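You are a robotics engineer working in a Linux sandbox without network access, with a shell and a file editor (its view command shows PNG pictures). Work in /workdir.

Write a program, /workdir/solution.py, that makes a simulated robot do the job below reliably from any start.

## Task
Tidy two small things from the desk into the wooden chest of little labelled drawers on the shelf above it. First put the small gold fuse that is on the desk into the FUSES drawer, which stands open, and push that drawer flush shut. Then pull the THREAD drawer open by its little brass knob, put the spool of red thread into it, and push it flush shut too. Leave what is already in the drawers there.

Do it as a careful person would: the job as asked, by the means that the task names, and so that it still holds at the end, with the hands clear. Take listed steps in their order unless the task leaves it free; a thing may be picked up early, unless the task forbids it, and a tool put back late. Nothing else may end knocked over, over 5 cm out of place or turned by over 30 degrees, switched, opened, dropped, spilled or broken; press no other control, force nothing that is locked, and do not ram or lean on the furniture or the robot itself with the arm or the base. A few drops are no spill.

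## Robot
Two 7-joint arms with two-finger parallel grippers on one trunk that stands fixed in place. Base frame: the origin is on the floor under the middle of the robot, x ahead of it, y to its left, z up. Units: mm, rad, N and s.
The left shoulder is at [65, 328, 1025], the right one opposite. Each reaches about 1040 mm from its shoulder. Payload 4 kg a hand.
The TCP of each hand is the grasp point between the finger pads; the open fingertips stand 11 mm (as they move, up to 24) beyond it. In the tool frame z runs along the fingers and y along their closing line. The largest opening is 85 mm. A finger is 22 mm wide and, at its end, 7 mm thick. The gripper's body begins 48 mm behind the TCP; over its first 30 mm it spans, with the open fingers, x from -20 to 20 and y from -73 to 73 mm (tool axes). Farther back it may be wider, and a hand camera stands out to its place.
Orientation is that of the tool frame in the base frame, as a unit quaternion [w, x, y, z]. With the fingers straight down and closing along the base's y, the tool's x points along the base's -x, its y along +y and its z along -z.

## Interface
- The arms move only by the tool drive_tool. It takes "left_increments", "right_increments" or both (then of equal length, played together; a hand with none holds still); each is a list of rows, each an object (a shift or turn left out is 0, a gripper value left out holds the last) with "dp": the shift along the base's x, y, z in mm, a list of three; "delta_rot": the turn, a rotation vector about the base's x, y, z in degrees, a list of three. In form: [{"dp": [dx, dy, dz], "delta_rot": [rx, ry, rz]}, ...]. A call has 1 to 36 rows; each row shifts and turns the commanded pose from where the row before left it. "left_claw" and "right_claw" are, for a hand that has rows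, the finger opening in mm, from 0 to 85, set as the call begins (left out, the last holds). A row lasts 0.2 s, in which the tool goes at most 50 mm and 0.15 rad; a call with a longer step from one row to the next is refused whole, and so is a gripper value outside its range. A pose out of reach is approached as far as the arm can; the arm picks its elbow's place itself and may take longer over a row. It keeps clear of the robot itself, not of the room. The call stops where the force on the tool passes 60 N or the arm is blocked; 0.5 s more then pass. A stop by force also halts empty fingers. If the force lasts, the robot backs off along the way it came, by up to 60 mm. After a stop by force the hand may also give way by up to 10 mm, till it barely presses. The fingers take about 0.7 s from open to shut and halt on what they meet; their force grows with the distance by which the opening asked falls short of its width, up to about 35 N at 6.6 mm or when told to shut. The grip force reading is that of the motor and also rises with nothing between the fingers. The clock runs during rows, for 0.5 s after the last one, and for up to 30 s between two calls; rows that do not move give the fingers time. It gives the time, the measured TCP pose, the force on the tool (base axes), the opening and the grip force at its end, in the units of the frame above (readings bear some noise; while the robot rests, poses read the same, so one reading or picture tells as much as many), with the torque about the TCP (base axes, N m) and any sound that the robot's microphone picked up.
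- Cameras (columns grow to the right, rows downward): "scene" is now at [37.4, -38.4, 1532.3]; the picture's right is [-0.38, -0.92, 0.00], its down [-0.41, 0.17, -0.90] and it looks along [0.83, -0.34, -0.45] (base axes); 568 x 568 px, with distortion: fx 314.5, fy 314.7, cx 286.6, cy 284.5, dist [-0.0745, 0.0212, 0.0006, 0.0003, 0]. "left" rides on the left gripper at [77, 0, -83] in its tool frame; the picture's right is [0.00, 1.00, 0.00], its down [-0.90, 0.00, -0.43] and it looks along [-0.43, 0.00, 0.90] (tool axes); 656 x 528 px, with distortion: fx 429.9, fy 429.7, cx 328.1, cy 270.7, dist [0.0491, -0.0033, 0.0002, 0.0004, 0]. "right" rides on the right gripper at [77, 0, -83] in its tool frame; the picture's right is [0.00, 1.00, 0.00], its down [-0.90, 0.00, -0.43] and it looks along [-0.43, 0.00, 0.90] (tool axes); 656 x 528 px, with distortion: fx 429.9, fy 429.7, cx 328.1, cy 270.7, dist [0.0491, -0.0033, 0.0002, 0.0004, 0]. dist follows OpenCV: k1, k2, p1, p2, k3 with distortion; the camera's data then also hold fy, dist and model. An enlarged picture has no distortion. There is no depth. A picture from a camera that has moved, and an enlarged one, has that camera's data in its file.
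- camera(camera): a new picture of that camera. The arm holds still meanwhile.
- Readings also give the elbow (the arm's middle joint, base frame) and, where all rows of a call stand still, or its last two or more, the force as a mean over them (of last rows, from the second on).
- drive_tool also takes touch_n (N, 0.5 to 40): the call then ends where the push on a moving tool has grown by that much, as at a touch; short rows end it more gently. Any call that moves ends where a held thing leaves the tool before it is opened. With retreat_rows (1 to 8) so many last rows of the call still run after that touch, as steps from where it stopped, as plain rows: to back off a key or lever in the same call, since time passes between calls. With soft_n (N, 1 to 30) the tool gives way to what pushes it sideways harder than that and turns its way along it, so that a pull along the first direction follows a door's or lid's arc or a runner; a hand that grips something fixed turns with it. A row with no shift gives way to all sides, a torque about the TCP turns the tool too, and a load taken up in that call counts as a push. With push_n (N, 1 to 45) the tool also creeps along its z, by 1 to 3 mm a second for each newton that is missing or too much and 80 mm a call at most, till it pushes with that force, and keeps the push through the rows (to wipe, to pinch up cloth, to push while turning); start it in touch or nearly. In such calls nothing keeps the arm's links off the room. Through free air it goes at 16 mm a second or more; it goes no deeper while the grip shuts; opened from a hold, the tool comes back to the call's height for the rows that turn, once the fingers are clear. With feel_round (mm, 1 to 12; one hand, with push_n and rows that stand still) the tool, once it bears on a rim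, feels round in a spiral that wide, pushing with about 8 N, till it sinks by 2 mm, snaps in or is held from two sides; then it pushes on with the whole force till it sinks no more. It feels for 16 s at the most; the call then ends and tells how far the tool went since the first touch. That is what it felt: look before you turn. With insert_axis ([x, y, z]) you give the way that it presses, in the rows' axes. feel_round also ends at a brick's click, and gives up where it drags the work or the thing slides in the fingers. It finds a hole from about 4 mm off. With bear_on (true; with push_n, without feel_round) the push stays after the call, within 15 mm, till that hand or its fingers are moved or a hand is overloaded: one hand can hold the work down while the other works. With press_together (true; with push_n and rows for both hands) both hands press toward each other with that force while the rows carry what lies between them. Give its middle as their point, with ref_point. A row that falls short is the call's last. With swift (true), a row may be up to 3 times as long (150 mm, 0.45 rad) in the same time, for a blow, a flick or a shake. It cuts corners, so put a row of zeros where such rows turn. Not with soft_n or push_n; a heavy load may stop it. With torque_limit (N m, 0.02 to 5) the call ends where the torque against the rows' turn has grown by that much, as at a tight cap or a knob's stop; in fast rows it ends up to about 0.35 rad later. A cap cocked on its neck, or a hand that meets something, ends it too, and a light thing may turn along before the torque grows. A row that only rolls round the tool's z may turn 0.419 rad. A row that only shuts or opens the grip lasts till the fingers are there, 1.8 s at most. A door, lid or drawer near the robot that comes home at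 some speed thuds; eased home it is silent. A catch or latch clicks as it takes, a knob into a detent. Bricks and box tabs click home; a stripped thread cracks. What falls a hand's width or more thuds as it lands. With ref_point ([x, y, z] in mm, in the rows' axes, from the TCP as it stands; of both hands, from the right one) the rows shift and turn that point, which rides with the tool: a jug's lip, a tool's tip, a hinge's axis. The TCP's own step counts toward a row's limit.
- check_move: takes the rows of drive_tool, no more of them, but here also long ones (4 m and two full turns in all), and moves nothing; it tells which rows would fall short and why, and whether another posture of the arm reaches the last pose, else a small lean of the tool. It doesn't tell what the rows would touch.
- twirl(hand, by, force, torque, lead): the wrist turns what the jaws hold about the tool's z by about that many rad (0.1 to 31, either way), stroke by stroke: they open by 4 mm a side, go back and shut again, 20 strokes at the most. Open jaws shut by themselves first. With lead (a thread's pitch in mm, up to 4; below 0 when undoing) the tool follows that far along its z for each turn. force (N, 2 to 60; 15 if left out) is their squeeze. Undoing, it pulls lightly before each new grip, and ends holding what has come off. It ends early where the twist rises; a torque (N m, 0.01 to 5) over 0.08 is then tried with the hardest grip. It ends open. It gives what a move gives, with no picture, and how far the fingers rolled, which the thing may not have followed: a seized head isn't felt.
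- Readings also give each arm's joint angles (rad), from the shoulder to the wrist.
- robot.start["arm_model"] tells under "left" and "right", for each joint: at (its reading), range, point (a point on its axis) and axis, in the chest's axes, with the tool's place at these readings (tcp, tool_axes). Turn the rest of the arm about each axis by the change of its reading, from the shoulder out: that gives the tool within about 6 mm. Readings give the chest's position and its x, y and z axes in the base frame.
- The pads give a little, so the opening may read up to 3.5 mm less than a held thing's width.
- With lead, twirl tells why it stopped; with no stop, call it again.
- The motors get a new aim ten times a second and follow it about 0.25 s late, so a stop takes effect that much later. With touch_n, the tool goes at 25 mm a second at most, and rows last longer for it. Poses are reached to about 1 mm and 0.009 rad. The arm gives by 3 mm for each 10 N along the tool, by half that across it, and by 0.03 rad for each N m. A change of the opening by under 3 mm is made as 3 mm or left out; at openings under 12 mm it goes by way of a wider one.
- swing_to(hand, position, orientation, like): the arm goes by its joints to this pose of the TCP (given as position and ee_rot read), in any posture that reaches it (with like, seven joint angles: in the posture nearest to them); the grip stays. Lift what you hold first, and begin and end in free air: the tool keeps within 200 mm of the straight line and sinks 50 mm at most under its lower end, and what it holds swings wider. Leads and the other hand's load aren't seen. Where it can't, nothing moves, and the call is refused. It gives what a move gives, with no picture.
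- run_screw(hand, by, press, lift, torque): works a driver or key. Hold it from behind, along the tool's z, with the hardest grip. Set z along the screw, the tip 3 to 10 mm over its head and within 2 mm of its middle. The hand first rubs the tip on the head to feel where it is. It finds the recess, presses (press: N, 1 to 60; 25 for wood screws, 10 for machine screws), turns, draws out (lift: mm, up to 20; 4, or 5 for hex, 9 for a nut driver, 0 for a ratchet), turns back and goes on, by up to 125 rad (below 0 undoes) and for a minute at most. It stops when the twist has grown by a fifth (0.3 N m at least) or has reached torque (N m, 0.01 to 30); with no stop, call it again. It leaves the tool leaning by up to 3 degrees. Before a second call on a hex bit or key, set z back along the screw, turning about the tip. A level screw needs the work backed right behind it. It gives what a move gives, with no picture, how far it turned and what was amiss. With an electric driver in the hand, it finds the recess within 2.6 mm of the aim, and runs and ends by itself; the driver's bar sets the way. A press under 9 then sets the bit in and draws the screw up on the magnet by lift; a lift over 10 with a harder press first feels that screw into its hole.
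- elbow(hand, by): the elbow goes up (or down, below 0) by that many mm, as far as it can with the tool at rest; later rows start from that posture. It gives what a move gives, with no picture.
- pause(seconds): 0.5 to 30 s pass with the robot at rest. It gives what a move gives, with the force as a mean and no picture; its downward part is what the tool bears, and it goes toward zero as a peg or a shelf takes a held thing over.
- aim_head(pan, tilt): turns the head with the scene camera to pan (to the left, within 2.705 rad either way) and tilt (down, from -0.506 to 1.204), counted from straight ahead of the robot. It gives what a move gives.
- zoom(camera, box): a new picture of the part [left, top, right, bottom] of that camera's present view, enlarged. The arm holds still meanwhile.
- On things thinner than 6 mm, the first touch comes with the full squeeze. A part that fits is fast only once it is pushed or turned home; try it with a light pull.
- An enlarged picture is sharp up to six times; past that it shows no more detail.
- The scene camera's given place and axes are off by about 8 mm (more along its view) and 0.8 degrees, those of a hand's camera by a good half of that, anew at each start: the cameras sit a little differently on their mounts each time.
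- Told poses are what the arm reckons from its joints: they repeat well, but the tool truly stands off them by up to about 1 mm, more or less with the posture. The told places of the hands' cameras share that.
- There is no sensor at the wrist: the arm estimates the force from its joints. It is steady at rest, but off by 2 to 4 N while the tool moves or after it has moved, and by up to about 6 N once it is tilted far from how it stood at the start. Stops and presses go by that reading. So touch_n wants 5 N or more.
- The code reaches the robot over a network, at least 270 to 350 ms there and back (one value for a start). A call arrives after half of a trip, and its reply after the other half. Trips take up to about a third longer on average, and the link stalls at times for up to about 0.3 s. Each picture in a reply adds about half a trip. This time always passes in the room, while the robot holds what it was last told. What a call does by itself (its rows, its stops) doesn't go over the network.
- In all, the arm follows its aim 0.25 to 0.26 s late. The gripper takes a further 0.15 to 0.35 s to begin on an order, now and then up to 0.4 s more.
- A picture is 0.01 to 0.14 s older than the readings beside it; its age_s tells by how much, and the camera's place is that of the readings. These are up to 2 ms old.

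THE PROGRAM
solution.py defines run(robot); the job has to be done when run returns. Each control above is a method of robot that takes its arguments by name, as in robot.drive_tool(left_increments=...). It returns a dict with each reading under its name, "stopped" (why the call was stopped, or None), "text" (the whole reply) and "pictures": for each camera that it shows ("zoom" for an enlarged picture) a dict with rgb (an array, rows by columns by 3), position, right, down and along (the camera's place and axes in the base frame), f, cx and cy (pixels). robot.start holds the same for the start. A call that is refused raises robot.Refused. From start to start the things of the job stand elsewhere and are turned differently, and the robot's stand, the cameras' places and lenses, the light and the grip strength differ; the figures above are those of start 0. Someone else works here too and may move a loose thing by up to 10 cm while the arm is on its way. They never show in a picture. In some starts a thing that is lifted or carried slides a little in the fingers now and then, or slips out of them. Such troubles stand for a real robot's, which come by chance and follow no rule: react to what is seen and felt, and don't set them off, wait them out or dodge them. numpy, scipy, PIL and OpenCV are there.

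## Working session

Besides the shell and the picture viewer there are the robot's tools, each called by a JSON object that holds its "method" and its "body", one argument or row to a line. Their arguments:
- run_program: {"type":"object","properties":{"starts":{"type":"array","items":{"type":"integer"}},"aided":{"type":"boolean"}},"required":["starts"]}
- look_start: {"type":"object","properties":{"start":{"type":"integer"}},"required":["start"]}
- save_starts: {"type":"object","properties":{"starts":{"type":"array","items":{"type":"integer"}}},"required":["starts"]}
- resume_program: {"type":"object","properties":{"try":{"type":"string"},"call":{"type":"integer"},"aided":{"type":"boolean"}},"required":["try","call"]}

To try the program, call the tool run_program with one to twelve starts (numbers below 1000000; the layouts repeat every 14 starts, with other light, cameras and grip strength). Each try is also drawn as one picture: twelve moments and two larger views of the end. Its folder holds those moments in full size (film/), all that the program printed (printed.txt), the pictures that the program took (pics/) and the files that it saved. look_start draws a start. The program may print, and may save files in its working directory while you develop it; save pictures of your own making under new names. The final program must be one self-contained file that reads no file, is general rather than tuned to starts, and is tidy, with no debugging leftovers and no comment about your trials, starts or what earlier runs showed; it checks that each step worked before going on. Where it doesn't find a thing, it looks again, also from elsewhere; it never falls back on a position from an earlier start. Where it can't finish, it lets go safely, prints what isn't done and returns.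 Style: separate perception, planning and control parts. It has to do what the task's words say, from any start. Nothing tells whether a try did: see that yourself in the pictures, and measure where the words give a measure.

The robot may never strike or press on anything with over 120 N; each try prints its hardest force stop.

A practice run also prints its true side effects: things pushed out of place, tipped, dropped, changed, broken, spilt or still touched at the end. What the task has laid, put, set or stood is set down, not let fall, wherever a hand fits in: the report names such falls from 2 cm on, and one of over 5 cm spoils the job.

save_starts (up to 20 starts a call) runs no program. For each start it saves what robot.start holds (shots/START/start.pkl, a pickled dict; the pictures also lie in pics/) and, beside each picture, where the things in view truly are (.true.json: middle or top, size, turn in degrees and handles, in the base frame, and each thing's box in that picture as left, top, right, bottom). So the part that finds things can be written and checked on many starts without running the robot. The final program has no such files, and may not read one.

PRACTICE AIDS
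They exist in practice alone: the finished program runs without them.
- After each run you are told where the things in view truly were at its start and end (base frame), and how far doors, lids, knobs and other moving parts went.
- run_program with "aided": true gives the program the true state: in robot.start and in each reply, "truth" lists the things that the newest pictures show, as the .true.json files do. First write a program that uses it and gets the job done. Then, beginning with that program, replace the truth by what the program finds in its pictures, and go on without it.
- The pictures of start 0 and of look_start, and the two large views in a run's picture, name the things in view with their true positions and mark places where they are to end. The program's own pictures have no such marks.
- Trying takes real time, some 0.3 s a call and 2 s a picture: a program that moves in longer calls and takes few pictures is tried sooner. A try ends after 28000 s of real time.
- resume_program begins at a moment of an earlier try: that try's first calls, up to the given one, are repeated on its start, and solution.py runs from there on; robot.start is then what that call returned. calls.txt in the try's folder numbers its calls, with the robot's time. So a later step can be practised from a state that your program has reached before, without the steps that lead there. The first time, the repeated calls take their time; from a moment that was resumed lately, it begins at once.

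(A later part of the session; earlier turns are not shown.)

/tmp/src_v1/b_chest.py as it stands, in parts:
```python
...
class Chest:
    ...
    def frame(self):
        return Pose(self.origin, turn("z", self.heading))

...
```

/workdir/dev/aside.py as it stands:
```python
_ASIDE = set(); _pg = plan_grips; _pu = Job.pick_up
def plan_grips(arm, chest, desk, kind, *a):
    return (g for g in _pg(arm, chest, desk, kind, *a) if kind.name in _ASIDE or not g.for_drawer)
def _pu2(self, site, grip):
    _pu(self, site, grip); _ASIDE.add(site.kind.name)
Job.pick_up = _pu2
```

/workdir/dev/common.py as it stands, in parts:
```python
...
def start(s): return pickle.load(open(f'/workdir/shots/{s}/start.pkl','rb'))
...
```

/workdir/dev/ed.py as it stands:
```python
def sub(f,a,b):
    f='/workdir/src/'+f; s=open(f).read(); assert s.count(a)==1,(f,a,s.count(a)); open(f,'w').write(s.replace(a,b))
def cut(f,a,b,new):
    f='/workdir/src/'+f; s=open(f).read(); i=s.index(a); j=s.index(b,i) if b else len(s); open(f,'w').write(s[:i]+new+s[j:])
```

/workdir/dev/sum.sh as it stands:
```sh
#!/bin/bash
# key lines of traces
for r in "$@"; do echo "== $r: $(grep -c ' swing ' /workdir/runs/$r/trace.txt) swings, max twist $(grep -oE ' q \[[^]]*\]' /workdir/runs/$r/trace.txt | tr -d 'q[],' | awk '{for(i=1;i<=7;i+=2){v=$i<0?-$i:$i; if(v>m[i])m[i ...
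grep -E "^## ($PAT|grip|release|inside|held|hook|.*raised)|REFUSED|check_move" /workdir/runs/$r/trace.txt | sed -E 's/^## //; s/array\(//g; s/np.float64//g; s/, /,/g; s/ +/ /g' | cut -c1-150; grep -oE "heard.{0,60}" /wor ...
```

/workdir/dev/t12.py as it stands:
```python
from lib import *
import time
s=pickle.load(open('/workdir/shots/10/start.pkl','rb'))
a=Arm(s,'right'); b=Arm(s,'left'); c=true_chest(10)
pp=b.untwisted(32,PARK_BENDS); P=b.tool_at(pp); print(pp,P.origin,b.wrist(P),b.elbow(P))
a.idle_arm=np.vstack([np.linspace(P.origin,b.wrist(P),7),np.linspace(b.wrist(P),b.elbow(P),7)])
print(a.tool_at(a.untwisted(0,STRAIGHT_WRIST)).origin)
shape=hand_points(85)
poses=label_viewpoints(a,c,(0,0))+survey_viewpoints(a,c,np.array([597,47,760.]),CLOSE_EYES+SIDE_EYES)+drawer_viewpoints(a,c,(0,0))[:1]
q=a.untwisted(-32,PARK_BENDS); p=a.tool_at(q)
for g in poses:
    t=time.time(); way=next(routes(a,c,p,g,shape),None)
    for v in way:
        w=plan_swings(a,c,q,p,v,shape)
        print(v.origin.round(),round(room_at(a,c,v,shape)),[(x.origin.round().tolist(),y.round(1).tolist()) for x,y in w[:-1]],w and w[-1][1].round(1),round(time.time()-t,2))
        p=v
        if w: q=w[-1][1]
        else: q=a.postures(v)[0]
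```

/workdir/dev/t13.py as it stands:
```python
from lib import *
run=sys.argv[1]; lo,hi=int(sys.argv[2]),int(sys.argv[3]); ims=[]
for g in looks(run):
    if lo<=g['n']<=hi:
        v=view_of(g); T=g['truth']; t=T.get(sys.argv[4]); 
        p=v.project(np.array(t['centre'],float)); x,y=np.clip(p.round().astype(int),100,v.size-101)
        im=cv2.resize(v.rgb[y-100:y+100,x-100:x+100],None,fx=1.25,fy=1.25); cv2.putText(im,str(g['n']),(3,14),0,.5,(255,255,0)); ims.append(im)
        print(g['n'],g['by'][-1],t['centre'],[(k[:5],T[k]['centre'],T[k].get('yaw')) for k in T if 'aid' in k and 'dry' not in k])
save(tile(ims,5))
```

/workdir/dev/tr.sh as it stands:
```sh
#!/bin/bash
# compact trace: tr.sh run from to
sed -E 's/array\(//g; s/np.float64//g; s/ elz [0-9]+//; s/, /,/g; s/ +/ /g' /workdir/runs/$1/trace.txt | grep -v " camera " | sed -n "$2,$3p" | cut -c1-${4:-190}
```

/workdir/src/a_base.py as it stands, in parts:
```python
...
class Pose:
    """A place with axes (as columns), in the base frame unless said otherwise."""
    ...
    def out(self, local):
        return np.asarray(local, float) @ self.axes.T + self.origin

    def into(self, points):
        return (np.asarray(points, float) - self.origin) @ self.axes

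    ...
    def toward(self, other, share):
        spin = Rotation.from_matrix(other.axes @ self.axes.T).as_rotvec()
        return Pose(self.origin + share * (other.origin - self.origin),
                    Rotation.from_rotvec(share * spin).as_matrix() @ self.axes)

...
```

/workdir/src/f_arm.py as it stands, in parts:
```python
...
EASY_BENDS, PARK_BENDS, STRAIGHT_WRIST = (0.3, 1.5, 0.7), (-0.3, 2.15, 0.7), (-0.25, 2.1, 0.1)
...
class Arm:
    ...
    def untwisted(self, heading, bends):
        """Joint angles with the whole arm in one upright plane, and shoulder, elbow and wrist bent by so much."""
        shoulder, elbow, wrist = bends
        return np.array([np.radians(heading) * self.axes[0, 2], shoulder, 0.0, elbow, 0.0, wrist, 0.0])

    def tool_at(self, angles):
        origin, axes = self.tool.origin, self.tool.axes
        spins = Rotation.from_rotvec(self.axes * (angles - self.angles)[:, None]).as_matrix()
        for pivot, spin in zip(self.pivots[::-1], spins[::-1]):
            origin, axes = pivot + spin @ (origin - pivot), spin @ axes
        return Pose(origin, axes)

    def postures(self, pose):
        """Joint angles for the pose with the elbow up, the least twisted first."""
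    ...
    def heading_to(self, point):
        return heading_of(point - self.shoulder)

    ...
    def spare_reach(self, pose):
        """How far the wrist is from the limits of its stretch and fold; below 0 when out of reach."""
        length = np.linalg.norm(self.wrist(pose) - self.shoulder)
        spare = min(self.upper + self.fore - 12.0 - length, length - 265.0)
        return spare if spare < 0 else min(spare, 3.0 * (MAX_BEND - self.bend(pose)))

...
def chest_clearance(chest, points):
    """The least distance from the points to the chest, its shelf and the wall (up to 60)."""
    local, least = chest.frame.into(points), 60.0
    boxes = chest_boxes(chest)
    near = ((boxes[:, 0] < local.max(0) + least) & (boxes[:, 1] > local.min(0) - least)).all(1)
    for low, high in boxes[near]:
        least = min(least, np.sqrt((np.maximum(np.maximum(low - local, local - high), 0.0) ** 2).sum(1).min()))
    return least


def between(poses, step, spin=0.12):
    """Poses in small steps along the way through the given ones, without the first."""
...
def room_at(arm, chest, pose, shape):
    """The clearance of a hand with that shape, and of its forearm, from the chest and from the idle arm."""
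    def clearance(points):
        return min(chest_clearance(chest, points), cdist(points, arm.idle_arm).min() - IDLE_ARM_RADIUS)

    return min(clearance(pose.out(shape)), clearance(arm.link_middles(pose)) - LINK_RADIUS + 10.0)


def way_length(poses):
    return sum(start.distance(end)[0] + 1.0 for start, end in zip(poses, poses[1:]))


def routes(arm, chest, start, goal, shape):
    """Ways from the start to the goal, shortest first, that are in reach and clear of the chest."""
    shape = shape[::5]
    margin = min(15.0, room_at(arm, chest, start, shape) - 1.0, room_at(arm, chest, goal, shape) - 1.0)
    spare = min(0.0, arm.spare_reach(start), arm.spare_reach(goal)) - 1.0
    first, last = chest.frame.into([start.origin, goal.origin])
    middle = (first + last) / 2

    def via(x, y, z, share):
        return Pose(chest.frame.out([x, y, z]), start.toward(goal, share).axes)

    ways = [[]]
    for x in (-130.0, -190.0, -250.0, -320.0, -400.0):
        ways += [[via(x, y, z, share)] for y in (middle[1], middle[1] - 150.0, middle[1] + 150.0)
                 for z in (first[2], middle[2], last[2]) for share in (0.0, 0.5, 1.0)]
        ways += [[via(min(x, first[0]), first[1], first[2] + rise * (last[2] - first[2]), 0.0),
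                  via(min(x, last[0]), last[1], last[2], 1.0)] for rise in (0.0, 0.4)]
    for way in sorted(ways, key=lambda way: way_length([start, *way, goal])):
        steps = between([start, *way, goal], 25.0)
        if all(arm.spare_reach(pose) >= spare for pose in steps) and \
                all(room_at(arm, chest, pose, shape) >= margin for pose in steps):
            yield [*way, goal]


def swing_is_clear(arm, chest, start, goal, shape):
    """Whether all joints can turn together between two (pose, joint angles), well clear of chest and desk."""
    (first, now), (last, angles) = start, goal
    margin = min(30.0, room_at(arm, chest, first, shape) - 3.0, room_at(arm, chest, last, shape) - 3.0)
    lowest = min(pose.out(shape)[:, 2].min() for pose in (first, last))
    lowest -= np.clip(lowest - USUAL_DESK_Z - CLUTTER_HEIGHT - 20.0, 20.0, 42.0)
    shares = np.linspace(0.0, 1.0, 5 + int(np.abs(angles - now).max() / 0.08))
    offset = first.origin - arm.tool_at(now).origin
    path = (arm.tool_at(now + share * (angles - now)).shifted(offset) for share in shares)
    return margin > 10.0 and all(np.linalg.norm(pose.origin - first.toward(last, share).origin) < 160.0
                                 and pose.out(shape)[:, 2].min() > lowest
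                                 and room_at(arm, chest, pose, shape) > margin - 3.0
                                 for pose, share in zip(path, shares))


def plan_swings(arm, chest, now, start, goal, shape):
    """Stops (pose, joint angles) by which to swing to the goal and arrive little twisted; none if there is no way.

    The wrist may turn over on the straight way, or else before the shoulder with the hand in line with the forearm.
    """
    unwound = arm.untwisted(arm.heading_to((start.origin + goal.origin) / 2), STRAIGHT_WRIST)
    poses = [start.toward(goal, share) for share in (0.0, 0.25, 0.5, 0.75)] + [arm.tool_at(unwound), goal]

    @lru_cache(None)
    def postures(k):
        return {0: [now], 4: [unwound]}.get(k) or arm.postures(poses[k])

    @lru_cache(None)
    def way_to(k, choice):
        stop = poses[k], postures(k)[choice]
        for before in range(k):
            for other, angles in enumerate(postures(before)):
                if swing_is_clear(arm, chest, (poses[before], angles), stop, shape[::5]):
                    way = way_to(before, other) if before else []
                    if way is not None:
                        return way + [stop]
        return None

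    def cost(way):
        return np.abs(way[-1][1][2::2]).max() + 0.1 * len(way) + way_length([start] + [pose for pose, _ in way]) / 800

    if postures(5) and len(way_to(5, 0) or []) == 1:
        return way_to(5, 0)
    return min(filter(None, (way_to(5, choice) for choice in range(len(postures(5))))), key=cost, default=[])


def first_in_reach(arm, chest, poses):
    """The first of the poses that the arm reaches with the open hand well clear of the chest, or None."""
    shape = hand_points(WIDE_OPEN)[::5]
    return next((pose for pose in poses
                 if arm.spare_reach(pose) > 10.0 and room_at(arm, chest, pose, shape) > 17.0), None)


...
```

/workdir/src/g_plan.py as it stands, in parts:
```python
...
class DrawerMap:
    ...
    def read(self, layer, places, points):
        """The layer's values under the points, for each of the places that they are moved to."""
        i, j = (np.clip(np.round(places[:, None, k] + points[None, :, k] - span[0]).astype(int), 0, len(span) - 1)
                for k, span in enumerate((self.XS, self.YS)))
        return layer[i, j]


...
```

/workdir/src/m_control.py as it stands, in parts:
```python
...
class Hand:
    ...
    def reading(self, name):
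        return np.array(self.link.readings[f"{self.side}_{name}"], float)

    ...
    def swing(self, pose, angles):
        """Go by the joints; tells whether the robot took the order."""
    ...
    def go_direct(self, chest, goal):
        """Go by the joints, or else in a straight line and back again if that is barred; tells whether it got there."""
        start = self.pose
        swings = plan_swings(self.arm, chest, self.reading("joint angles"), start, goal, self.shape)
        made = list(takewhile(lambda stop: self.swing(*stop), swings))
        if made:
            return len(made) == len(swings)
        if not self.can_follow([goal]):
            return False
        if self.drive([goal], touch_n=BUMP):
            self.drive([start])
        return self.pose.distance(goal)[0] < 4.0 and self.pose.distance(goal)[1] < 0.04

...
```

{"method": "run_program", "body": {
  "starts": [48,55,49],
  "aided": true
}}

```text
start 48: the program ran to its end; ended at 194 s after 65 calls; force stops 0; side effects: none; picture: runs/018_start48/film.png
truly, at the start (base frame, mm): plug fuse middle [769.0, -220.0, 774.0], turned -30.0 degrees; fuses drawer middle [734.0, -601.0, 1261.0], slid to 110.0 (shut 0.0, open 115.0); thread drawer middle [737.0, -753.0, 1261.0], slid to 0.0 (shut 0.0, open 115.0); thread spool middle [503.0, -459.0, 782.0], turned -33.0 degrees; reading glasses middle [410.0, -481.0, 769.0], turned -135.0 degrees; right hearing aid middle [577.0, -336.0, 765.0], turned -135.0 degrees; brooch middle [311.0, -580.0, 766.0], turned -135.0 degrees
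truly, at the end (base frame, mm): plug fuse middle [777.0, -284.0, 774.0], turned -39.0 degrees; fuses drawer middle [734.0, -601.0, 1261.0], slid to 110.0 (shut 0.0, open 115.0); thread drawer middle [737.0, -753.0, 1261.0], slid to 0.0 (shut 0.0, open 115.0); thread spool middle [503.0, -459.0, 782.0], turned -33.0 degrees; reading glasses middle [410.0, -481.0, 769.0], turned -135.0 degrees; ultrasonic cleaner clean key middle [483.0, -660.0, 793.0], slid to -0.0 (shut 0.0, open 4.0); ultrasonic cleaner lid middle [578.0, -691.0, 862.0], turned to -0.0 degrees (shut 0.0, open 105.0); Monday evening lid middle [339.0, -723.0, 784.0], turned to -0.0 degrees (shut 0.0, open 125.0); Tuesday evening lid middle [320.0, -742.0, 784.0], turned to -0.0 degrees (shut 0.0, open 125.0); Wednesday evening lid middle [302.0, -760.0, 784.0], turned to -0.0 degrees (shut 0.0, open 125.0); ultrasonic cleaner middle [560.0, -674.0, 807.0], turned -135.0 degrees; Thursday evening lid middle [284.0, -779.0, 784.0], turned to -0.0 degrees (shut 0.0, open 125.0); evening pill box middle [284.0, -779.0, 771.0], turned -135.0 degrees; Friday evening lid middle [265.0, -797.0, 784.0], turned to -0.0 degrees (shut 0.0, open 125.0); right hearing aid middle [577.0, -336.0, 765.0], turned -135.0 degrees; rechargeable battery middle [154.0, -737.0, 766.0], turned -135.0 degrees
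truly, parts that move: fuses drawer slides from 0 (shut) to 115 (open) mm: 110 at the start, 110 to 110 on the way, 110 at the end; thread drawer slides from 0 (shut) to 115 (open) mm: 0 at the start, 0 to 0 on the way, 0 at the end; ultrasonic cleaner clean key slides from 0 (shut) to 4 (open) mm: -0 at the start, -0 to -0 on the way, -0 at the end; ultrasonic cleaner lid turns from 0 (shut) to 105 (open) degrees: -0 at the start, -0 to -0 on the way, -0 at the end; Monday evening lid turns from 0 (shut) to 125 (open) degrees: -0 at the start, -0 to -0 on the way, -0 at the end; Tuesday evening lid turns from 0 (shut) to 125 (open) degrees: -0 at the start, -0 to -0 on the way, -0 at the end; Wednesday evening lid turns from 0 (shut) to 125 (open) degrees: -0 at the start, -0 to -0 on the way, -0 at the end; hearing aid dryer dry key slides from 0 (shut) to 4 (open) mm: -0 at the start, -0 to -0 on the way, -0 at the end
Stopped: the fuse is no longer where it was. Not done: put the fuse into the FUSES drawer; push the FUSES drawer shut; pull the THREAD drawer open and put the spool into it; push the THREAD drawer shut.

start 55: the program ran to its end; ended at 665 s after 238 calls; force stops 0; side effects: none; picture: runs/018_start55/film.png
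truly, at the start (base frame, mm): plug fuse middle [769.0, 462.0, 774.0], turned -61.0 degrees; fuses drawer middle [894.0, 244.0, 1261.0], slid to 110.0 (shut 0.0, open 115.0); thread drawer middle [1004.0, 139.0, 1261.0], slid to 0.0 (shut 0.0, open 115.0); thread spool middle [714.0, 315.0, 782.0], turned -5.0 degrees; rechargeable battery middle [580.0, -353.0, 766.0], turned -90.0 degrees; rechargeable battery middle [580.0, -308.0, 766.0], turned -90.0 degrees; rechargeable battery middle [580.0, -263.0, 766.0], turned -90.0 degrees; right hearing aid middle [596.0, 321.0, 765.0], turned -90.0 degrees; left hearing aid middle [596.0, 401.0, 765.0], turned -90.0 degrees; shopping list middle [580.0, -480.0, 761.0], its own corners [[506.0, -436.0, 760.0], [515.0, -536.0, 761.0], [654.0, -524.0, 760.0], [645.0, -424.0, 760.0]], 100% lying open
truly, at the end (base frame, mm): fuses drawer middle [1004.0, 244.0, 1261.0], slid to -0.0 (shut 0.0, open 115.0); thread drawer middle [1004.0, 139.0, 1261.0], slid to -0.0 (shut 0.0, open 115.0); thread spool middle [977.0, 119.0, 1261.0], turned -17.0 degrees; paid stamp middle [560.0, -620.0, 794.0], turned -90.0 degrees; shopping list middle [580.0, -480.0, 761.0], its own corners [[506.0, -436.0, 760.0], [515.0, -536.0, 761.0], [654.0, -524.0, 760.0], [645.0, -424.0, 760.0]], 100% lying open; left hearing aid middle [596.0, 401.0, 765.0], turned -90.0 degrees; rechargeable battery middle [580.0, -353.0, 766.0], turned -90.0 degrees; pill cup middle [600.0, 670.0, 780.0], turned -90.0 degrees; rechargeable battery middle [580.0, -308.0, 766.0], turned -90.0 degrees; receipt pad middle [580.0, -730.0, 764.0], turned -90.0 degrees; right hearing aid middle [596.0, 321.0, 765.0], turned -90.0 degrees
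truly, parts that move: fuses drawer slides from 0 (shut) to 115 (open) mm: 110 at the start, -0 to 110 on the way, -0 at the end; thread drawer slides from 0 (shut) to 115 (open) mm: 0 at the start, 0 to 108.8 on the way, -0 at the end; chalk drawer slides from 0 (shut) to 115 (open) mm: 0 at the start, 0 to 0 on the way, 0 at the end; magnets drawer slides from 0 (shut) to 115 (open) mm: 0 at the start, 0 to 0 on the way, 0 at the end; spares drawer slides from 0 (shut) to 115 (open) mm: 0 at the start, 0 to 0 on the way, 0 at the end; dice drawer slides from 0 (shut) to 115 (open) mm: 0 at the start, 0 to 0 on the way, 0 at the end; rings drawer slides from 0 (shut) to 115 (open) mm: 0 at the start, 0 to 0 on the way, 0 at the end; beads drawer slides from 0 (shut) to 115 (open) mm: 0 at the start, 0 to 0 on the way, 0 at the end
Trying again: the fuse is no longer where it was.
Trying again: the spool is no longer where it was.
The fuse and the spool are in their drawers, and both drawers are shut.

start 49: the program ran to its end; ended at 747 s after 252 calls; force stops 0; side effects: none; picture: runs/018_start49/film.png
truly, at the start (base frame, mm): plug fuse middle [665.0, -146.0, 774.0], turned -124.0 degrees; thread drawer middle [667.0, -753.0, 1261.0], slid to 0.0 (shut 0.0, open 115.0); thread spool middle [602.0, -592.0, 782.0], turned 44.0 degrees; right hearing aid middle [507.0, -336.0, 765.0], turned -135.0 degrees; reading glasses middle [339.0, -481.0, 769.0], turned -135.0 degrees; left hearing aid middle [563.0, -279.0, 765.0], turned -135.0 degrees; hearing aid dryer dry key middle [621.0, -458.0, 791.0], slid to -0.0 (shut 0.0, open 4.0)
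truly, at the end (base frame, mm): fuses drawer middle [741.0, -679.0, 1261.0], slid to -0.0 (shut 0.0, open 115.0); thread drawer middle [667.0, -753.0, 1261.0], slid to -0.0 (shut 0.0, open 115.0); ultrasonic cleaner lid middle [508.0, -691.0, 862.0], turned to -0.0 degrees (shut 0.0, open 105.0); reading glasses middle [339.0, -481.0, 769.0], turned -135.0 degrees; ultrasonic cleaner clean key middle [412.0, -660.0, 793.0], slid to -0.0 (shut 0.0, open 4.0); brooch middle [240.0, -580.0, 766.0], turned -135.0 degrees; ultrasonic cleaner middle [490.0, -674.0, 807.0], turned -135.0 degrees; Monday evening lid middle [268.0, -723.0, 784.0], turned to -0.0 degrees (shut 0.0, open 125.0); Tuesday evening lid middle [250.0, -742.0, 784.0], turned to -0.0 degrees (shut 0.0, open 125.0); right hearing aid middle [507.0, -336.0, 765.0], turned -135.0 degrees; hearing aid dryer dry key middle [621.0, -458.0, 791.0], slid to -0.0 (shut 0.0, open 4.0); Wednesday evening lid middle [231.0, -760.0, 784.0], turned to -0.0 degrees (shut 0.0, open 125.0); hearing aid dryer lid middle [689.0, -491.0, 821.0], turned to -0.0 degrees (shut 0.0, open 105.0); Thursday evening lid middle [213.0, -779.0, 784.0], turned to -0.0 degrees (shut 0.0, open 125.0); evening pill box middle [214.0, -779.0, 771.0], turned -135.0 degrees; thread spool middle [670.0, -773.0, 1261.0], turned -135.0 degrees
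truly, parts that move: thread drawer slides from 0 (shut) to 115 (open) mm: 0 at the start, 0 to 109 on the way, -0 at the end; hearing aid dryer dry key slides from 0 (shut) to 4 (open) mm: -0 at the start, -0 to -0 on the way, -0 at the end; ultrasonic cleaner lid turns from 0 (shut) to 105 (open) degrees: -0 at the start, -0 to -0 on the way, -0 at the end; ultrasonic cleaner clean key slides from 0 (shut) to 4 (open) mm: -0 at the start, -0 to -0 on the way, -0 at the end; Monday evening lid turns from 0 (shut) to 125 (open) degrees: -0 at the start, -0 to -0 on the way, -0 at the end; hearing aid dryer lid turns from 0 (shut) to 105 (open) degrees: -0 at the start, -0 to -0 on the way, -0 at the end; fuses drawer slides from 0 (shut) to 115 (open) mm: 110 at the start, -0 to 110 on the way, -0 at the end; Tuesday evening lid turns from 0 (shut) to 125 (open) degrees: -0 at the start, -0 to -0 on the way, -0 at the end
Trying again: the fuse is no longer where it was.
Trying again: the spool is no longer where it was.
The fuse and the spool are in their drawers, and both drawers are shut.
```

```bash
cd /workdir && PAT='survey|FAKE|set_down|fit 1' dev/sum.sh 018_start48 018_start55 018_start49 | cut -c1-130; dev/tr.sh 018_start48 36 60 140; cd dev; python3 t13.py 018_start48 36 62 'plug fuse' | cut -c1-60
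```

```text
== 018_start48: 30 swings, max twist 1.0 0.1 2.3 2
14 swing_to REFUSED swing_to was refused: it found no way there; nothing moved
inside FUSES []
survey fuse [ 776.9 -219.3 750. ] z 761.0 ('free',1.0,1.0,'err',[ 0.5,-0.1, 1. ]))
grip fuse head -24 pitch 60 / 60.0 op 29 clear -7.1 cost 186 True
fit 1 [ 732.6 -224.2 775. ] 0.0 [-44.4 59.8 1. ]
pick_up raised Missed the fuse is no longer where it was
== 018_start55: 75 swings, max twist 1.1 0.9 2.5 3.0
inside FUSES []
survey fuse [775.1 465.6 750. ] z 760.5 ('free',1.0,1.0,'err',[-0.4, 1.6, 0.5]))
grip fuse head 11 pitch 60 / 60.0 op 37 clear 17.3 cost 0 True
fit 1 [769.3 463.6 774.5] 0.9 [0.3 1.6 0.5]
release on desk -1.4553881269123394
set_down done; cpu 19
FAKE move fuse [768.6 463.6 774.5] [746. 454.4 774.5]
grip fuse head 11 pitch 31 / 27.0 op 37 clear 18.3 cost 1 True
fit 1 [744.7 454.9 774.5] 0.88 [-1.3 0.9 0.5]
pick_up raised Missed the fuse is no longer where it was
survey fuse [768.6 463.6 760.5] z 760.75 ('free',1.0,1.0,'err',[-0.9, 1.3, 0.8]))
grip fuse head 4 pitch 31 / 27.0 op 37 clear 13.4 cost 2 True
fit 1 [744.7 455.2 774.8] 0.84 [-1.3 1.2 0.8]
release fuse at [57.4 6.9 -2.8] fall 32.2 pitch 27 yaw 0
inside FUSES [('plug f',[135.0,-24.0,-37.0],101)]
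inside changed 711
inside THREAD [('thread',[37.0,11.0,-28.0],0),('thread',[92.0,-13.0,-28.0],0)]
survey spool [712.6 316.9 760.8] z 760.25 ('free',0.77,1.0,'err',[-0. , 1.8, 0.2]))
grip spool head 29 pitch 60 / 60.0 op 46 clear 8.8 cost 15 True
fit 1 [713.6 316.6 782.2] 0.96 [-0.4 1.6 0.2]
release on desk -0.05766397348418195
set_down done; cpu 37
FAKE move spool [714. 316.8 782.2] [732.7 275. 782.2]
grip spool head 23 pitch 21 / 21.0 op 46 clear 13.2 cost 4 True
fit 1 [824.6 339.5 782.2] 0.0 [92.6 66.5 0.2]
pick_up raised Missed the spool is no longer where it was
survey spool [714. 316.8 760.2] z 760.25 ('free',0.88,1.0,'err',[0.2,1.9,0.2]))
grip spool head 7 pitch 21 / 21.0 op 46 clear 13.2 cost 4 True
fit 1 [732.2 275.1 782.2] 0.92 [0.2 2.1 0.2]
210 swing_to REFUSED swing_to was refused: it found no way there; nothing moved
211 swing_to REFUSED swing_to was refused: it found no way there; nothing moved
release spool at [ 54.4 -18.7 3.3] fall 31.3 pitch 21 yaw -18
inside THREAD [('thread',[49.0,-21.0,-28.0],0),('thread',[37.0,11.0,-28.0],0),('thread',[92.0,-13.0,-28.0],0)]
inside changed 1089
heard: thud
heard: thud
== 018_start49: 84 swings, max twist 1.5 1.7 3 3.0
inside FUSES []
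survey fuse [ 670.6 -141.5 750. ] z 760.0 ('free',1.0,1.0,'err',[-0.2,-0.7, 0. ]))
grip fuse head 62 pitch 60 / 60.0 op 37 clear 33.9 cost 0 True
fit 1 [ 664.8 -145.8 774. ] 0.88 [-0.2 0.2 0. ]
release on desk -0.1814989280608188
set_down done; cpu 22
FAKE move fuse [ 664.8 -146.7 774. ] [ 690.9 -132.4 774. ]
grip fuse head 62 pitch 45 / 45.0 op 37 clear 38.5 cost 0 True
fit 1 [ 691.7 -132.6 774. ] 0.85 [-0.3 0.4 0. ]
pick_up raised Missed the fuse is no longer where it was
survey fuse [ 664.8 -146.7 760. ] z 760.0 ('free',1.0,1.0,'err',[-0.2,-0.1, 0. ]))
grip fuse head 80 pitch 45 / 45.0 op 37 clear 14.3 cost 1 True
fit 1 [ 691.1 -132. 774. ] 0.87 [-0.9 1. 0. ]
release fuse at [ 51.7 -9.3 -14.6] fall 21.4 pitch 45 yaw 0
inside FUSES [('plug f',[25.0,-20.0,-36.0],101)]
inside changed 317
inside THREAD [('thread',[37.0,11.0,-27.0],0),('thread',[92.0,-13.0,-27.0],0)]
survey spool [ 601.9 -591.7 760. ] z 760.0 ('free',0.84,1.0,'err',[-0.2, 0.2, 0. ]))
grip spool head -71 pitch 64 / 60.0 op 46 clear 2.8 cost 62 True
fit 1 [ 601.7 -591.5 782. ] 0.92 [-0.3 0.5 0. ]
release on desk 0.3429723032580796
set_down done; cpu 46
FAKE move spool [ 601.8 -591.8 782. ] [ 565.5 -528.3 782. ]
grip spool head -23 pitch 39 / 39.0 op 38 clear 7.6 cost 25 True
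fit 1 [ 541.7 -589. 782. ] 0.0 [-24.3 -60. 0. ]
pick_up raised Missed the spool is no longer where it was
survey spool [ 601.8 -591.8 760. ] z 761.5 ('free',1.0,1.0,'err',[-0.8, 0.8, 1.5]))
grip spool head -1 pitch 39 / 39.0 op 46 clear 31.5 cost 1 True
fit 1 [ 565.4 -528.3 783.5] 0.9 [-0.6 0.7 1.5]
224 swing_to REFUSED swing_to was refused: it found no way there; nothing moved
227 check_move right hand would fall short: row 1,2 (row 1: joint 7 at its end (1 is at the shoulder); short by 81.0 mm and 0.0 ra
229 check_move right hand would fall short: row 1,2 (row 1: joint 7 at its end (1 is at the shoulder); short by 52.0 mm and 0.0 ra
release spool at [ 53.3 -19.8 8.1] fall 35.3 pitch 36 yaw 12
inside THREAD [('thread',[55.0,-17.0,-27.0],0),('thread',[37.0,11.0,-27.0],0),('thread',[92.0,-13.0,-27.0],0)]
inside changed 886
heard: thud
# find [([770.0,-220.0],0.86,''),([770.0,-220.0],0.86,''),([826.0,-128.0],0.03,'L')]
# find [([769.0,-220.0],0.88,''),([769.0,-220.0],0.87,''),([821.0,-97.0],0.16,'')]
## fit 4 [ 769.5 -220.1 775. ] 0.86 [ 0.5 -0.1 1. ]
## survey fuse [ 776.9 -219.3 750. ] z 761.0 ('free',1.0,1.0,'err',[ 0.5,-0.1, 1. ]))
## locate done; cpu 17
48 swing r 0 t 140.2 [654.1,-363.8,977.8] F [1.5,0.2,0.5] op 85.1 q [-0.2,0.4,-0.1,1.9,-0.7,0.3,1.0] dq 2.08 off 0.04 dt 10.6
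50 swing r 0 t 149.7 [647.1,-385.2,975.7] F [1.2,0.0,-0.1] op 85.1 q [-0.3,0.4,0.0,2.0,1.7,-0.4,-1.3] dq 2.47 off 0.03 dt 9.5
51 swing r 0 t 152.7 [627.0,-449.5,969.3] F [0.3,1.0,-1.4] op 85.1 q [-0.6,0.6,0.0,2.0,1.5,-1.0,-0.7] dq 0.67 off 0.02 dt 3.0
53 swing r 0 t 160.8 [602.3,-328.5,968.4] F [-0.4,-2.7,3.7] op 85.1 q [0.3,0.5,0.0,2.4,-0.7,-1.0,0.2] dq 2.25 off 0.04 dt 8.1
54 swing r 0 t 164.3 [501.1,-131.8,968.3] F [0.7,-0.7,1.7] op 85.1 q [1.0,0.6,-0.1,2.2,-1.5,-1.2,0.4] dq 0.80 off 0.01 dt 3.5
56 swing r 0 t 170.7 [505.6,-136.7,1231.2] F [1.9,-0.1,-0.8] op 85.1 q [0.4,-0.2,0.0,2.1,-0.0,0.1,0.0] dq 1.51 off 0.01 dt 6.4
57 swing r 0 t 175.6 [760.9,-36.0,977.7] F [1.8,-0.4,1.3] op 85.1 q [0.7,1.0,0.0,0.7,0.6,1.2,-1.3] dq 1.40 off 0.04 dt 4.9
59 swing r 0 t 179.9 [768.5,-217.9,922.5] F [-0.3,-0.4,-2.1] op 85.1 q [0.4,1.2,0.1,0.4,0.4,1.6,-1.6] dq 0.36 off 0.08 dt 4.3
## grip fuse head -24 pitch 60 / 60.0 op 29 clear -7.1 cost 186 True
61 drive r 1 {'right_claw': 29.0} t 181.9 [768.5,-217.7,922.1] F [-0.3,0.0,-2.0] op 29.2 q [0.4,1.2,0.1,0.4,0.4,1.6,-1.6] 
62 drive r 14 {'touch_n': 7.0} t 185.5 [768.6,-217.7,857.2] F [-1.0,-0.2,2.1] op 29.2 q [0.4,1.2,0.0,0.5,0.5,1.4,-1.6] 
## fit 1 [ 732.6 -224.2 775. ] 0.0 [-44.4 59.8 1. ]
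64 drive r 6 t 188.2 [768.4,-217.4,922.5] F [-1.6,0.7,2.4] op 29.2 q [0.4,1.2,0.0,0.4,0.5,1.6,-1.6] 
## pick_up raised Missed the fuse is no longer where it was
65 swing r 0 t 193.8 [357.5,-514.4,1082.7] F [-0.2,-1.8,1.4] op 29.2 q [-0.5,-0.3,0.0,2.2,0.0,0.7,0.0] dq 1.75 off 0.02 dt 5.6
36 <genexpr> [769.0, -220.0, 774.0] [('right', [577.0, -336.
38 <genexpr> [769.0, -220.0, 774.0] [('right', [577.0, -336.
40 <genexpr> [769.0, -220.0, 774.0] [('right', [577.0, -336.
42 <genexpr> [769.0, -220.0, 774.0] [('right', [577.0, -336.
44 <genexpr> [769.0, -220.0, 774.0] [('right', [577.0, -336.
47 <genexpr> [769.0, -220.0, 774.0] [('right', [577.0, -336.
49 <genexpr> [769.0, -220.0, 774.0] [('right', [577.0, -336.
52 <genexpr> [769.0, -220.0, 774.0] [('right', [577.0, -336.
55 <genexpr> [769.0, -220.0, 774.0] [('right', [577.0, -336.
58 <genexpr> [769.0, -220.0, 774.0] [('right', [577.0, -336.
```

```bash
cd /workdir && sed -n '222,226p' runs/018_start49/calls.txt | cut -c1-300; grep -vE " camera |# find" runs/018_start49/trace.txt | awk '$1>=222 && $1<=236' | sed -E 's/ elz [0-9]+//; s/, /,/g; s/ +/ /g; s/F \[[^]]*\]//' | cut -c1-130; grep -vE " camera |# find" runs/018_start55/trace.txt | awk '$1>=207 && $1<=216' | sed -E 's/ elz [0-9]+//; s/, /,/g; s/ +/ /g; s/F \[[^]]*\]//' | cut -c1-130; grep -h -B1 -A2 REFUSED runs/017*/trace.txt runs/018_start48/trace.txt | sed -E 's/ elz [0-9]+//; s/, /,/g; s/ +/ /g; s/F \[[^]]*\]//' | cut -c1-130
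```

```text
222 652.0 s drive_tool
223 656.1 s drive_tool
224 658.6 s check_move
225 678.2 s drive_tool
226 678.6 s check_move
222 drive r 1 {'right_claw': 0.0} t 652.0 [557.6,-520.3,810.9]  op 29.7 q [-0.1,0.8,-0.1,2.3,-0.8,-0.9,0.1] 
223 drive r 16 t 656.1 [558.1,-519.0,1001.6]  op 29.7 q [-0.0,0.3,0.0,2.1,-1.6,-0.6,1.1] 
224 swing_to REFUSED swing_to was refused: it found no way there; nothing moved
226 drive r 13 {'touch_n': 14.0} t 678.2 [451.3,-577.0,1367.3]  op 29.7 q [1.4,-0.8,0.7,1.2,-2.2,-1.6,3.0] 
227 check_move right hand would fall short: row 1,2 (row 1: joint 7 at its end (1 is at the shoulder); short by 81.0 mm and 0.0 ra
228 swing r 0 t 681.7 [454.7,-573.4,1370.0]  op 29.7 q [1.4,-0.8,0.7,1.2,-2.2,-1.6,3.0] dq 0.54 off 0.51 dt 3.5
229 check_move right hand would fall short: row 1,2 (row 1: joint 7 at its end (1 is at the shoulder); short by 52.0 mm and 0.0 ra
230 swing r 0 t 689.2 [451.9,-568.8,1369.0]  op 29.7 q [-0.3,-0.2,0.2,1.4,-3.0,-1.0,3.0] dq 1.83 off 0.10 dt 7.5
232 drive r 10 t 692.9 [550.4,-666.3,1369.0]  op 29.7 q [1.5,-0.3,1.7,1.1,-2.7,-1.0,2.9] 
233 drive r 31 {'touch_n': 7.0} t 700.0 [550.0,-666.4,1323.2]  op 29.7 q [1.4,-0.4,1.5,1.3,-2.4,-1.0,2.7] 
234 drive r 1 {'right_claw': 35.0} t 701.4 [551.1,-665.7,1322.5]  op 35.3 q [1.4,-0.4,1.5,1.3,-2.4,-1.0,2.7] 
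235 drive r 4 t 703.1 [549.3,-666.8,1368.7]  op 35.3 q [1.5,-0.4,1.5,1.1,-2.4,-1.1,2.8] 
236 drive r 10 t 706.1 [452.9,-568.6,1369.0]  op 35.3 q [0.8,-0.4,0.7,1.4,-2.3,-1.2,2.5] 
207 drive l 1 {'left_claw': 0.0} t 578.6 [715.1,272.6,809.2]  op 30.0 q [0.2,1.1,-0.0,2.0,-0.4,-1.2,0.1] 
208 drive l 16 t 582.8 [715.7,272.2,1000.4]  op 30.0 q [0.3,0.6,0.0,2.1,-0.5,-0.7,0.3] 
209 swing l 0 t 586.8 [716.9,198.7,1184.4]  op 30.0 q [0.3,0.2,0.0,1.8,-1.1,-0.2,1.0] dq 0.74 off 0.02 dt 4.0
210 swing_to REFUSED swing_to was refused: it found no way there; nothing moved
211 swing_to REFUSED swing_to was refused: it found no way there; nothing moved
213 drive l 7 {'touch_n': 14.0} t 596.5 [718.6,125.9,1367.9]  op 30.0 q [-0.3,0.3,-0.9,1.2,-2.5,-0.6,2.8] 
215 drive l 10 t 599.6 [857.0,123.3,1369.8]  op 30.0 q [-0.0,0.7,-0.9,0.6,-2.4,-0.8,3.0] 
216 drive l 1 t 600.6 [857.0,126.3,1368.0]  op 30.0 q [-0.0,0.7,-0.9,0.6,-2.4,-0.8,3.0] 
## pick_up done; cpu 39
139 swing_to REFUSED swing_to was refused: it found no way there; nothing moved
141 drive r 16 {'touch_n': 14.0} t 420.4 [721.2,-60.1,1352.6]  op 27.6 q [0.0,0.4,-0.7,1.2,-2.1,-0.7,2.3] 
143 drive r 10 t 424.2 [860.6,-59.5,1354.8]  op 27.6 q [0.2,0.8,-0.8,0.5,-2.2,-0.9,2.7] 
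--
89 drive r 1 {'right_claw': 85.0} t 229.0 [618.1,-257.4,989.0]  op 85.1 q [0.1,0.3,-0.0,2.1,0.3,0.0,-0.3] 
90 swing_to REFUSED swing_to was refused: it found no way there; nothing moved
92 drive r 8 {'touch_n': 14.0} t 239.4 [394.6,-230.0,985.9]  op 85.1 q [2.4,0.4,2.0,2.4,0.1,0.3,-0.7] 
93 camera {'camera': 'right'}
--
13 camera {'camera': 'right'}
14 swing_to REFUSED swing_to was refused: it found no way there; nothing moved
16 drive r 7 {'touch_n': 14.0} t 42.6 [750.3,-393.2,1397.9]  op 85.1 q [0.4,0.6,0.1,0.8,1.5,1.3,-0.8] 
17 camera {'camera': 'right'}
```

```bash
cd /workdir && cat > /tmp/e4.py <<'EOF'
import sys; sys.path.insert(0,'/workdir/dev')
from ed import *
sub('f_arm.py','''wall (up to 60)."""
    local, least = chest.frame.into(points), 60.0''','''wall (up to 90)."""
    local, least = chest.frame.into(points), 90.0''')
cut('f_arm.py','def routes(','def swing_is_clear(','''def routes(arm, chest, start, goal, shape):
    """Ways from the start to the goal that are in reach and clear: first with a wide berth, and the shortest first."""
    shape = shape[::5]
    room = min(room_at(arm, chest, start, shape), room_at(arm, chest, goal, shape)) - 2.0
    spare = min(0.0, arm.spare_reach(start), arm.spare_reach(goal)) - 1.0
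    first, last = chest.frame.into([start.origin, goal.origin])
    middle = (first + last) / 2

    def via(x, y, z, share):
        return Pose(chest.frame.out([x, y, z]), start.toward(goal, share).axes)

    ways = [[]]
    for x in (-130.0, -190.0, -250.0, -320.0, -400.0):
        ways += [[via(x, y, z, share)] for y in (middle[1], middle[1] - 150.0, middle[1] + 150.0)
                 for z in (first[2], middle[2], last[2]) for share in (0.0, 0.5, 1.0)]
        ways += [[via(min(x, first[0]), first[1], first[2] + rise * (last[2] - first[2]), 0.0),
                  via(min(x, last[0]), last[1], last[2], 1.0)] for rise in (0.0, 0.4)]
    ways.sort(key=lambda way: way_length([start, *way, goal]))
    for berth in (min(room, 42.0), min(room, 15.0)):
        for way in ways:
            steps = between([start, *way, goal], 25.0)
            if all(arm.spare_reach(pose) >= spare for pose in steps) and \\
                    all(room_at(arm, chest, pose, shape) >= berth for pose in steps):
                yield [*way, goal]


''')
sub('f_arm.py','''    margin = min(30.0, room_at(arm, chest, first, shape) - 3.0''','''    margin = min(38.0, room_at(arm, chest, first, shape) - 3.0''')
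cut('f_arm.py','def plan_swings(','def first_in_reach(','''def plan_swings(arm, chest, now, start, goal, shape):
    """Lists of stops (pose, joint angles), best first, by which to swing to the goal and arrive little twisted.

    The wrist may turn over on the straight way, or else before the shoulder with the hand in line with the forearm.
    """
    unwound = arm.untwisted(arm.heading_to((start.origin + goal.origin) / 2), STRAIGHT_WRIST)
    poses = [start.toward(goal, share) for share in (0.0, 0.25, 0.5, 0.75)] + [arm.tool_at(unwound), goal]

    @lru_cache(None)
    def stops(k):
        return [(poses[k], angles) for angles in {0: [now], 4: [unwound]}.get(k) or arm.postures(poses[k])]

    def ways_to(k, stop, before):
        for choice, other in enumerate(stops(before)):
            if swing_is_clear(arm, chest, other, stop, shape[::5]) and first_way_to(before, choice) is not None:
                yield first_way_to(before, choice) + [stop]

    @lru_cache(None)
    def first_way_to(k, choice):
        return next((way for before in range(k) for way in ways_to(k, stops(k)[choice], before)), None) if k else []

    def cost(way):
        return np.abs(way[-1][1][2::2]).max() + 0.1 * len(way) + way_length([start] + [pose for pose, _ in way]) / 800

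    for stop in stops(5)[:1]:
        yield from ways_to(5, stop, 0)
    yield from sorted((way for rank, stop in enumerate(stops(5)) for before in range(0 if rank else 1, 5)
                       for way in ways_to(5, stop, before)), key=cost)


''')
sub('f_arm.py','def ways_to(k, stop, before):','def ways_to(stop, before):')
s=open('/workdir/src/f_arm.py').read().replace('ways_to(k, stops','ways_to(stops').replace('ways_to(5, stop','ways_to(stop'); open('/workdir/src/f_arm.py','w').write(s)
sub('m_control.py','''        swings = plan_swings(self.arm, chest, self.reading("joint angles"), start, goal, self.shape)
        made = list(takewhile(lambda stop: self.swing(*stop), swings))
        if made:
            return len(made) == len(swings)
''','''        for swings in islice(plan_swings(self.arm, chest, self.reading("joint angles"), start, goal, self.shape), 4):
            made = list(takewhile(lambda stop: self.swing(*stop), swings))
            if made:
                return len(made) == len(swings)
''')
EOF
python3 /tmp/e4.py && cd dev && sed -i 's/w=plan_swings(a,c,q,p,v,shape)/w=next(plan_swings(a,c,q,p,v,shape),[])/' t12.py && python3 t12.py && cd .. && dev/build.sh dev/aside.py
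```

```text
[-0.56 -0.3   0.    2.15  0.    0.7   0.  ] [ 357.83  514.4  1083.22] [ 211.44  422.96 1340.12] [ -47.04  267.19 1428.5 ]
[ 545.39 -328.45 1231.13]
[ 752.  -19. 1443.] 50 [] [ 0.6  0.4  0.   0.8  0.7  0.6 -0.6] 0.13
[ 735.   31. 1410.] 50 [] [ 0.9  0.7  0.   0.5  1.3  1.2 -1.8] 0.72
[ 736.   66. 1390.] 50 [] [ 0.8  0.6 -0.   0.9  1.5  0.9 -0.8] 0.13
[ 748.   14. 1442.] 50 [] [ 0.6  0.5 -0.   0.7  0.6  0.8  0. ] 0.1
[ 754.  -71. 1410.] 50 [] [ 0.2  0.3  0.   1.2  1.8 -0.5 -1.2] 0.11
[ 775.  -69. 1452.] 50 [([759.0, -70.0, 1420.0], [0.2, 0.3, -0.0, 1.1, -1.0, 0.5, 1.5])] [ 0.2  0.4 -0.   0.7 -0.4  0.7  0.4] 0.7
[ 791. -130. 1390.] 50 [] [ 0.   0.4  0.   1.2 -1.7  0.6  1. ] 0.13
[400. -62. 987.] 50 [([693.0, -113.0, 1289.0], [0.1, 0.2, 0.0, 1.6, -1.6, 0.5, 1.1])] [ 0.8  0.  -0.   2.3  1.1  0.3 -1.4] 1.3
[412.  55. 987.] 50 [([403.0, -33.0, 987.0], [0.9, 0.1, -0.0, 2.2, -1.9, -0.4, 1.4])] [ 1.2  0.4 -0.1  2.  -1.9 -0.8  1.1] 0.68
[529.  79. 977.] 50 [([441.0, 61.0, 985.0], [1.1, 0.4, -0.1, 1.9, -1.9, -0.7, 1.2])] [ 1.4  0.6  0.7  1.7  0.2  0.5 -0.9] 0.77
[533. -37. 977.] 50 [] [ 0.6  0.3  0.   2.   0.5  0.2 -0.6] 0.1
[ 587. -137.  977.] 50 [([547.0, -62.0, 977.0], [0.5, 0.3, -0.0, 2.0, -0.3, 0.1, 0.3])] [-0.4  0.5 -0.7  1.9 -0.2  0.3  0.8] 1.64
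[ 614. -222.  968.] 50 [([594.0, -158.0, 975.0], [0.0, 0.4, 0.0, 1.9, 1.9, -0.6, -1.3])] [-0.3  0.7  0.1  1.8  1.8 -1.1 -0.8] 0.6
[ 529. -130.  963.] 50 [] [ 0.1  0.3  0.   2.3  1.1 -0.5 -0.7] 0.11
[325. -38. 957.] 50 [] [ 1.2  0.1 -0.1  2.4 -1.9 -0.6  1.1] 0.2
[441. 295. 963.] 42 [] [ 1.3  1.  -0.1  0.8 -2.2 -1.3  1.4] 0.77
[484. 192. 977.] 50 [] [ 1.2  0.8 -0.1  1.1 -2.3 -1.2  1.5] 0.87
[ 745.  -90. 1384.] 50 [([680.0, -20.0, 1282.0], [0.6, 0.3, -0.0, 1.4, -2.1, -0.6, 2.0])] [ 0.4  0.3  0.   1.2  0.4  0.3 -0.4] 0.76
```

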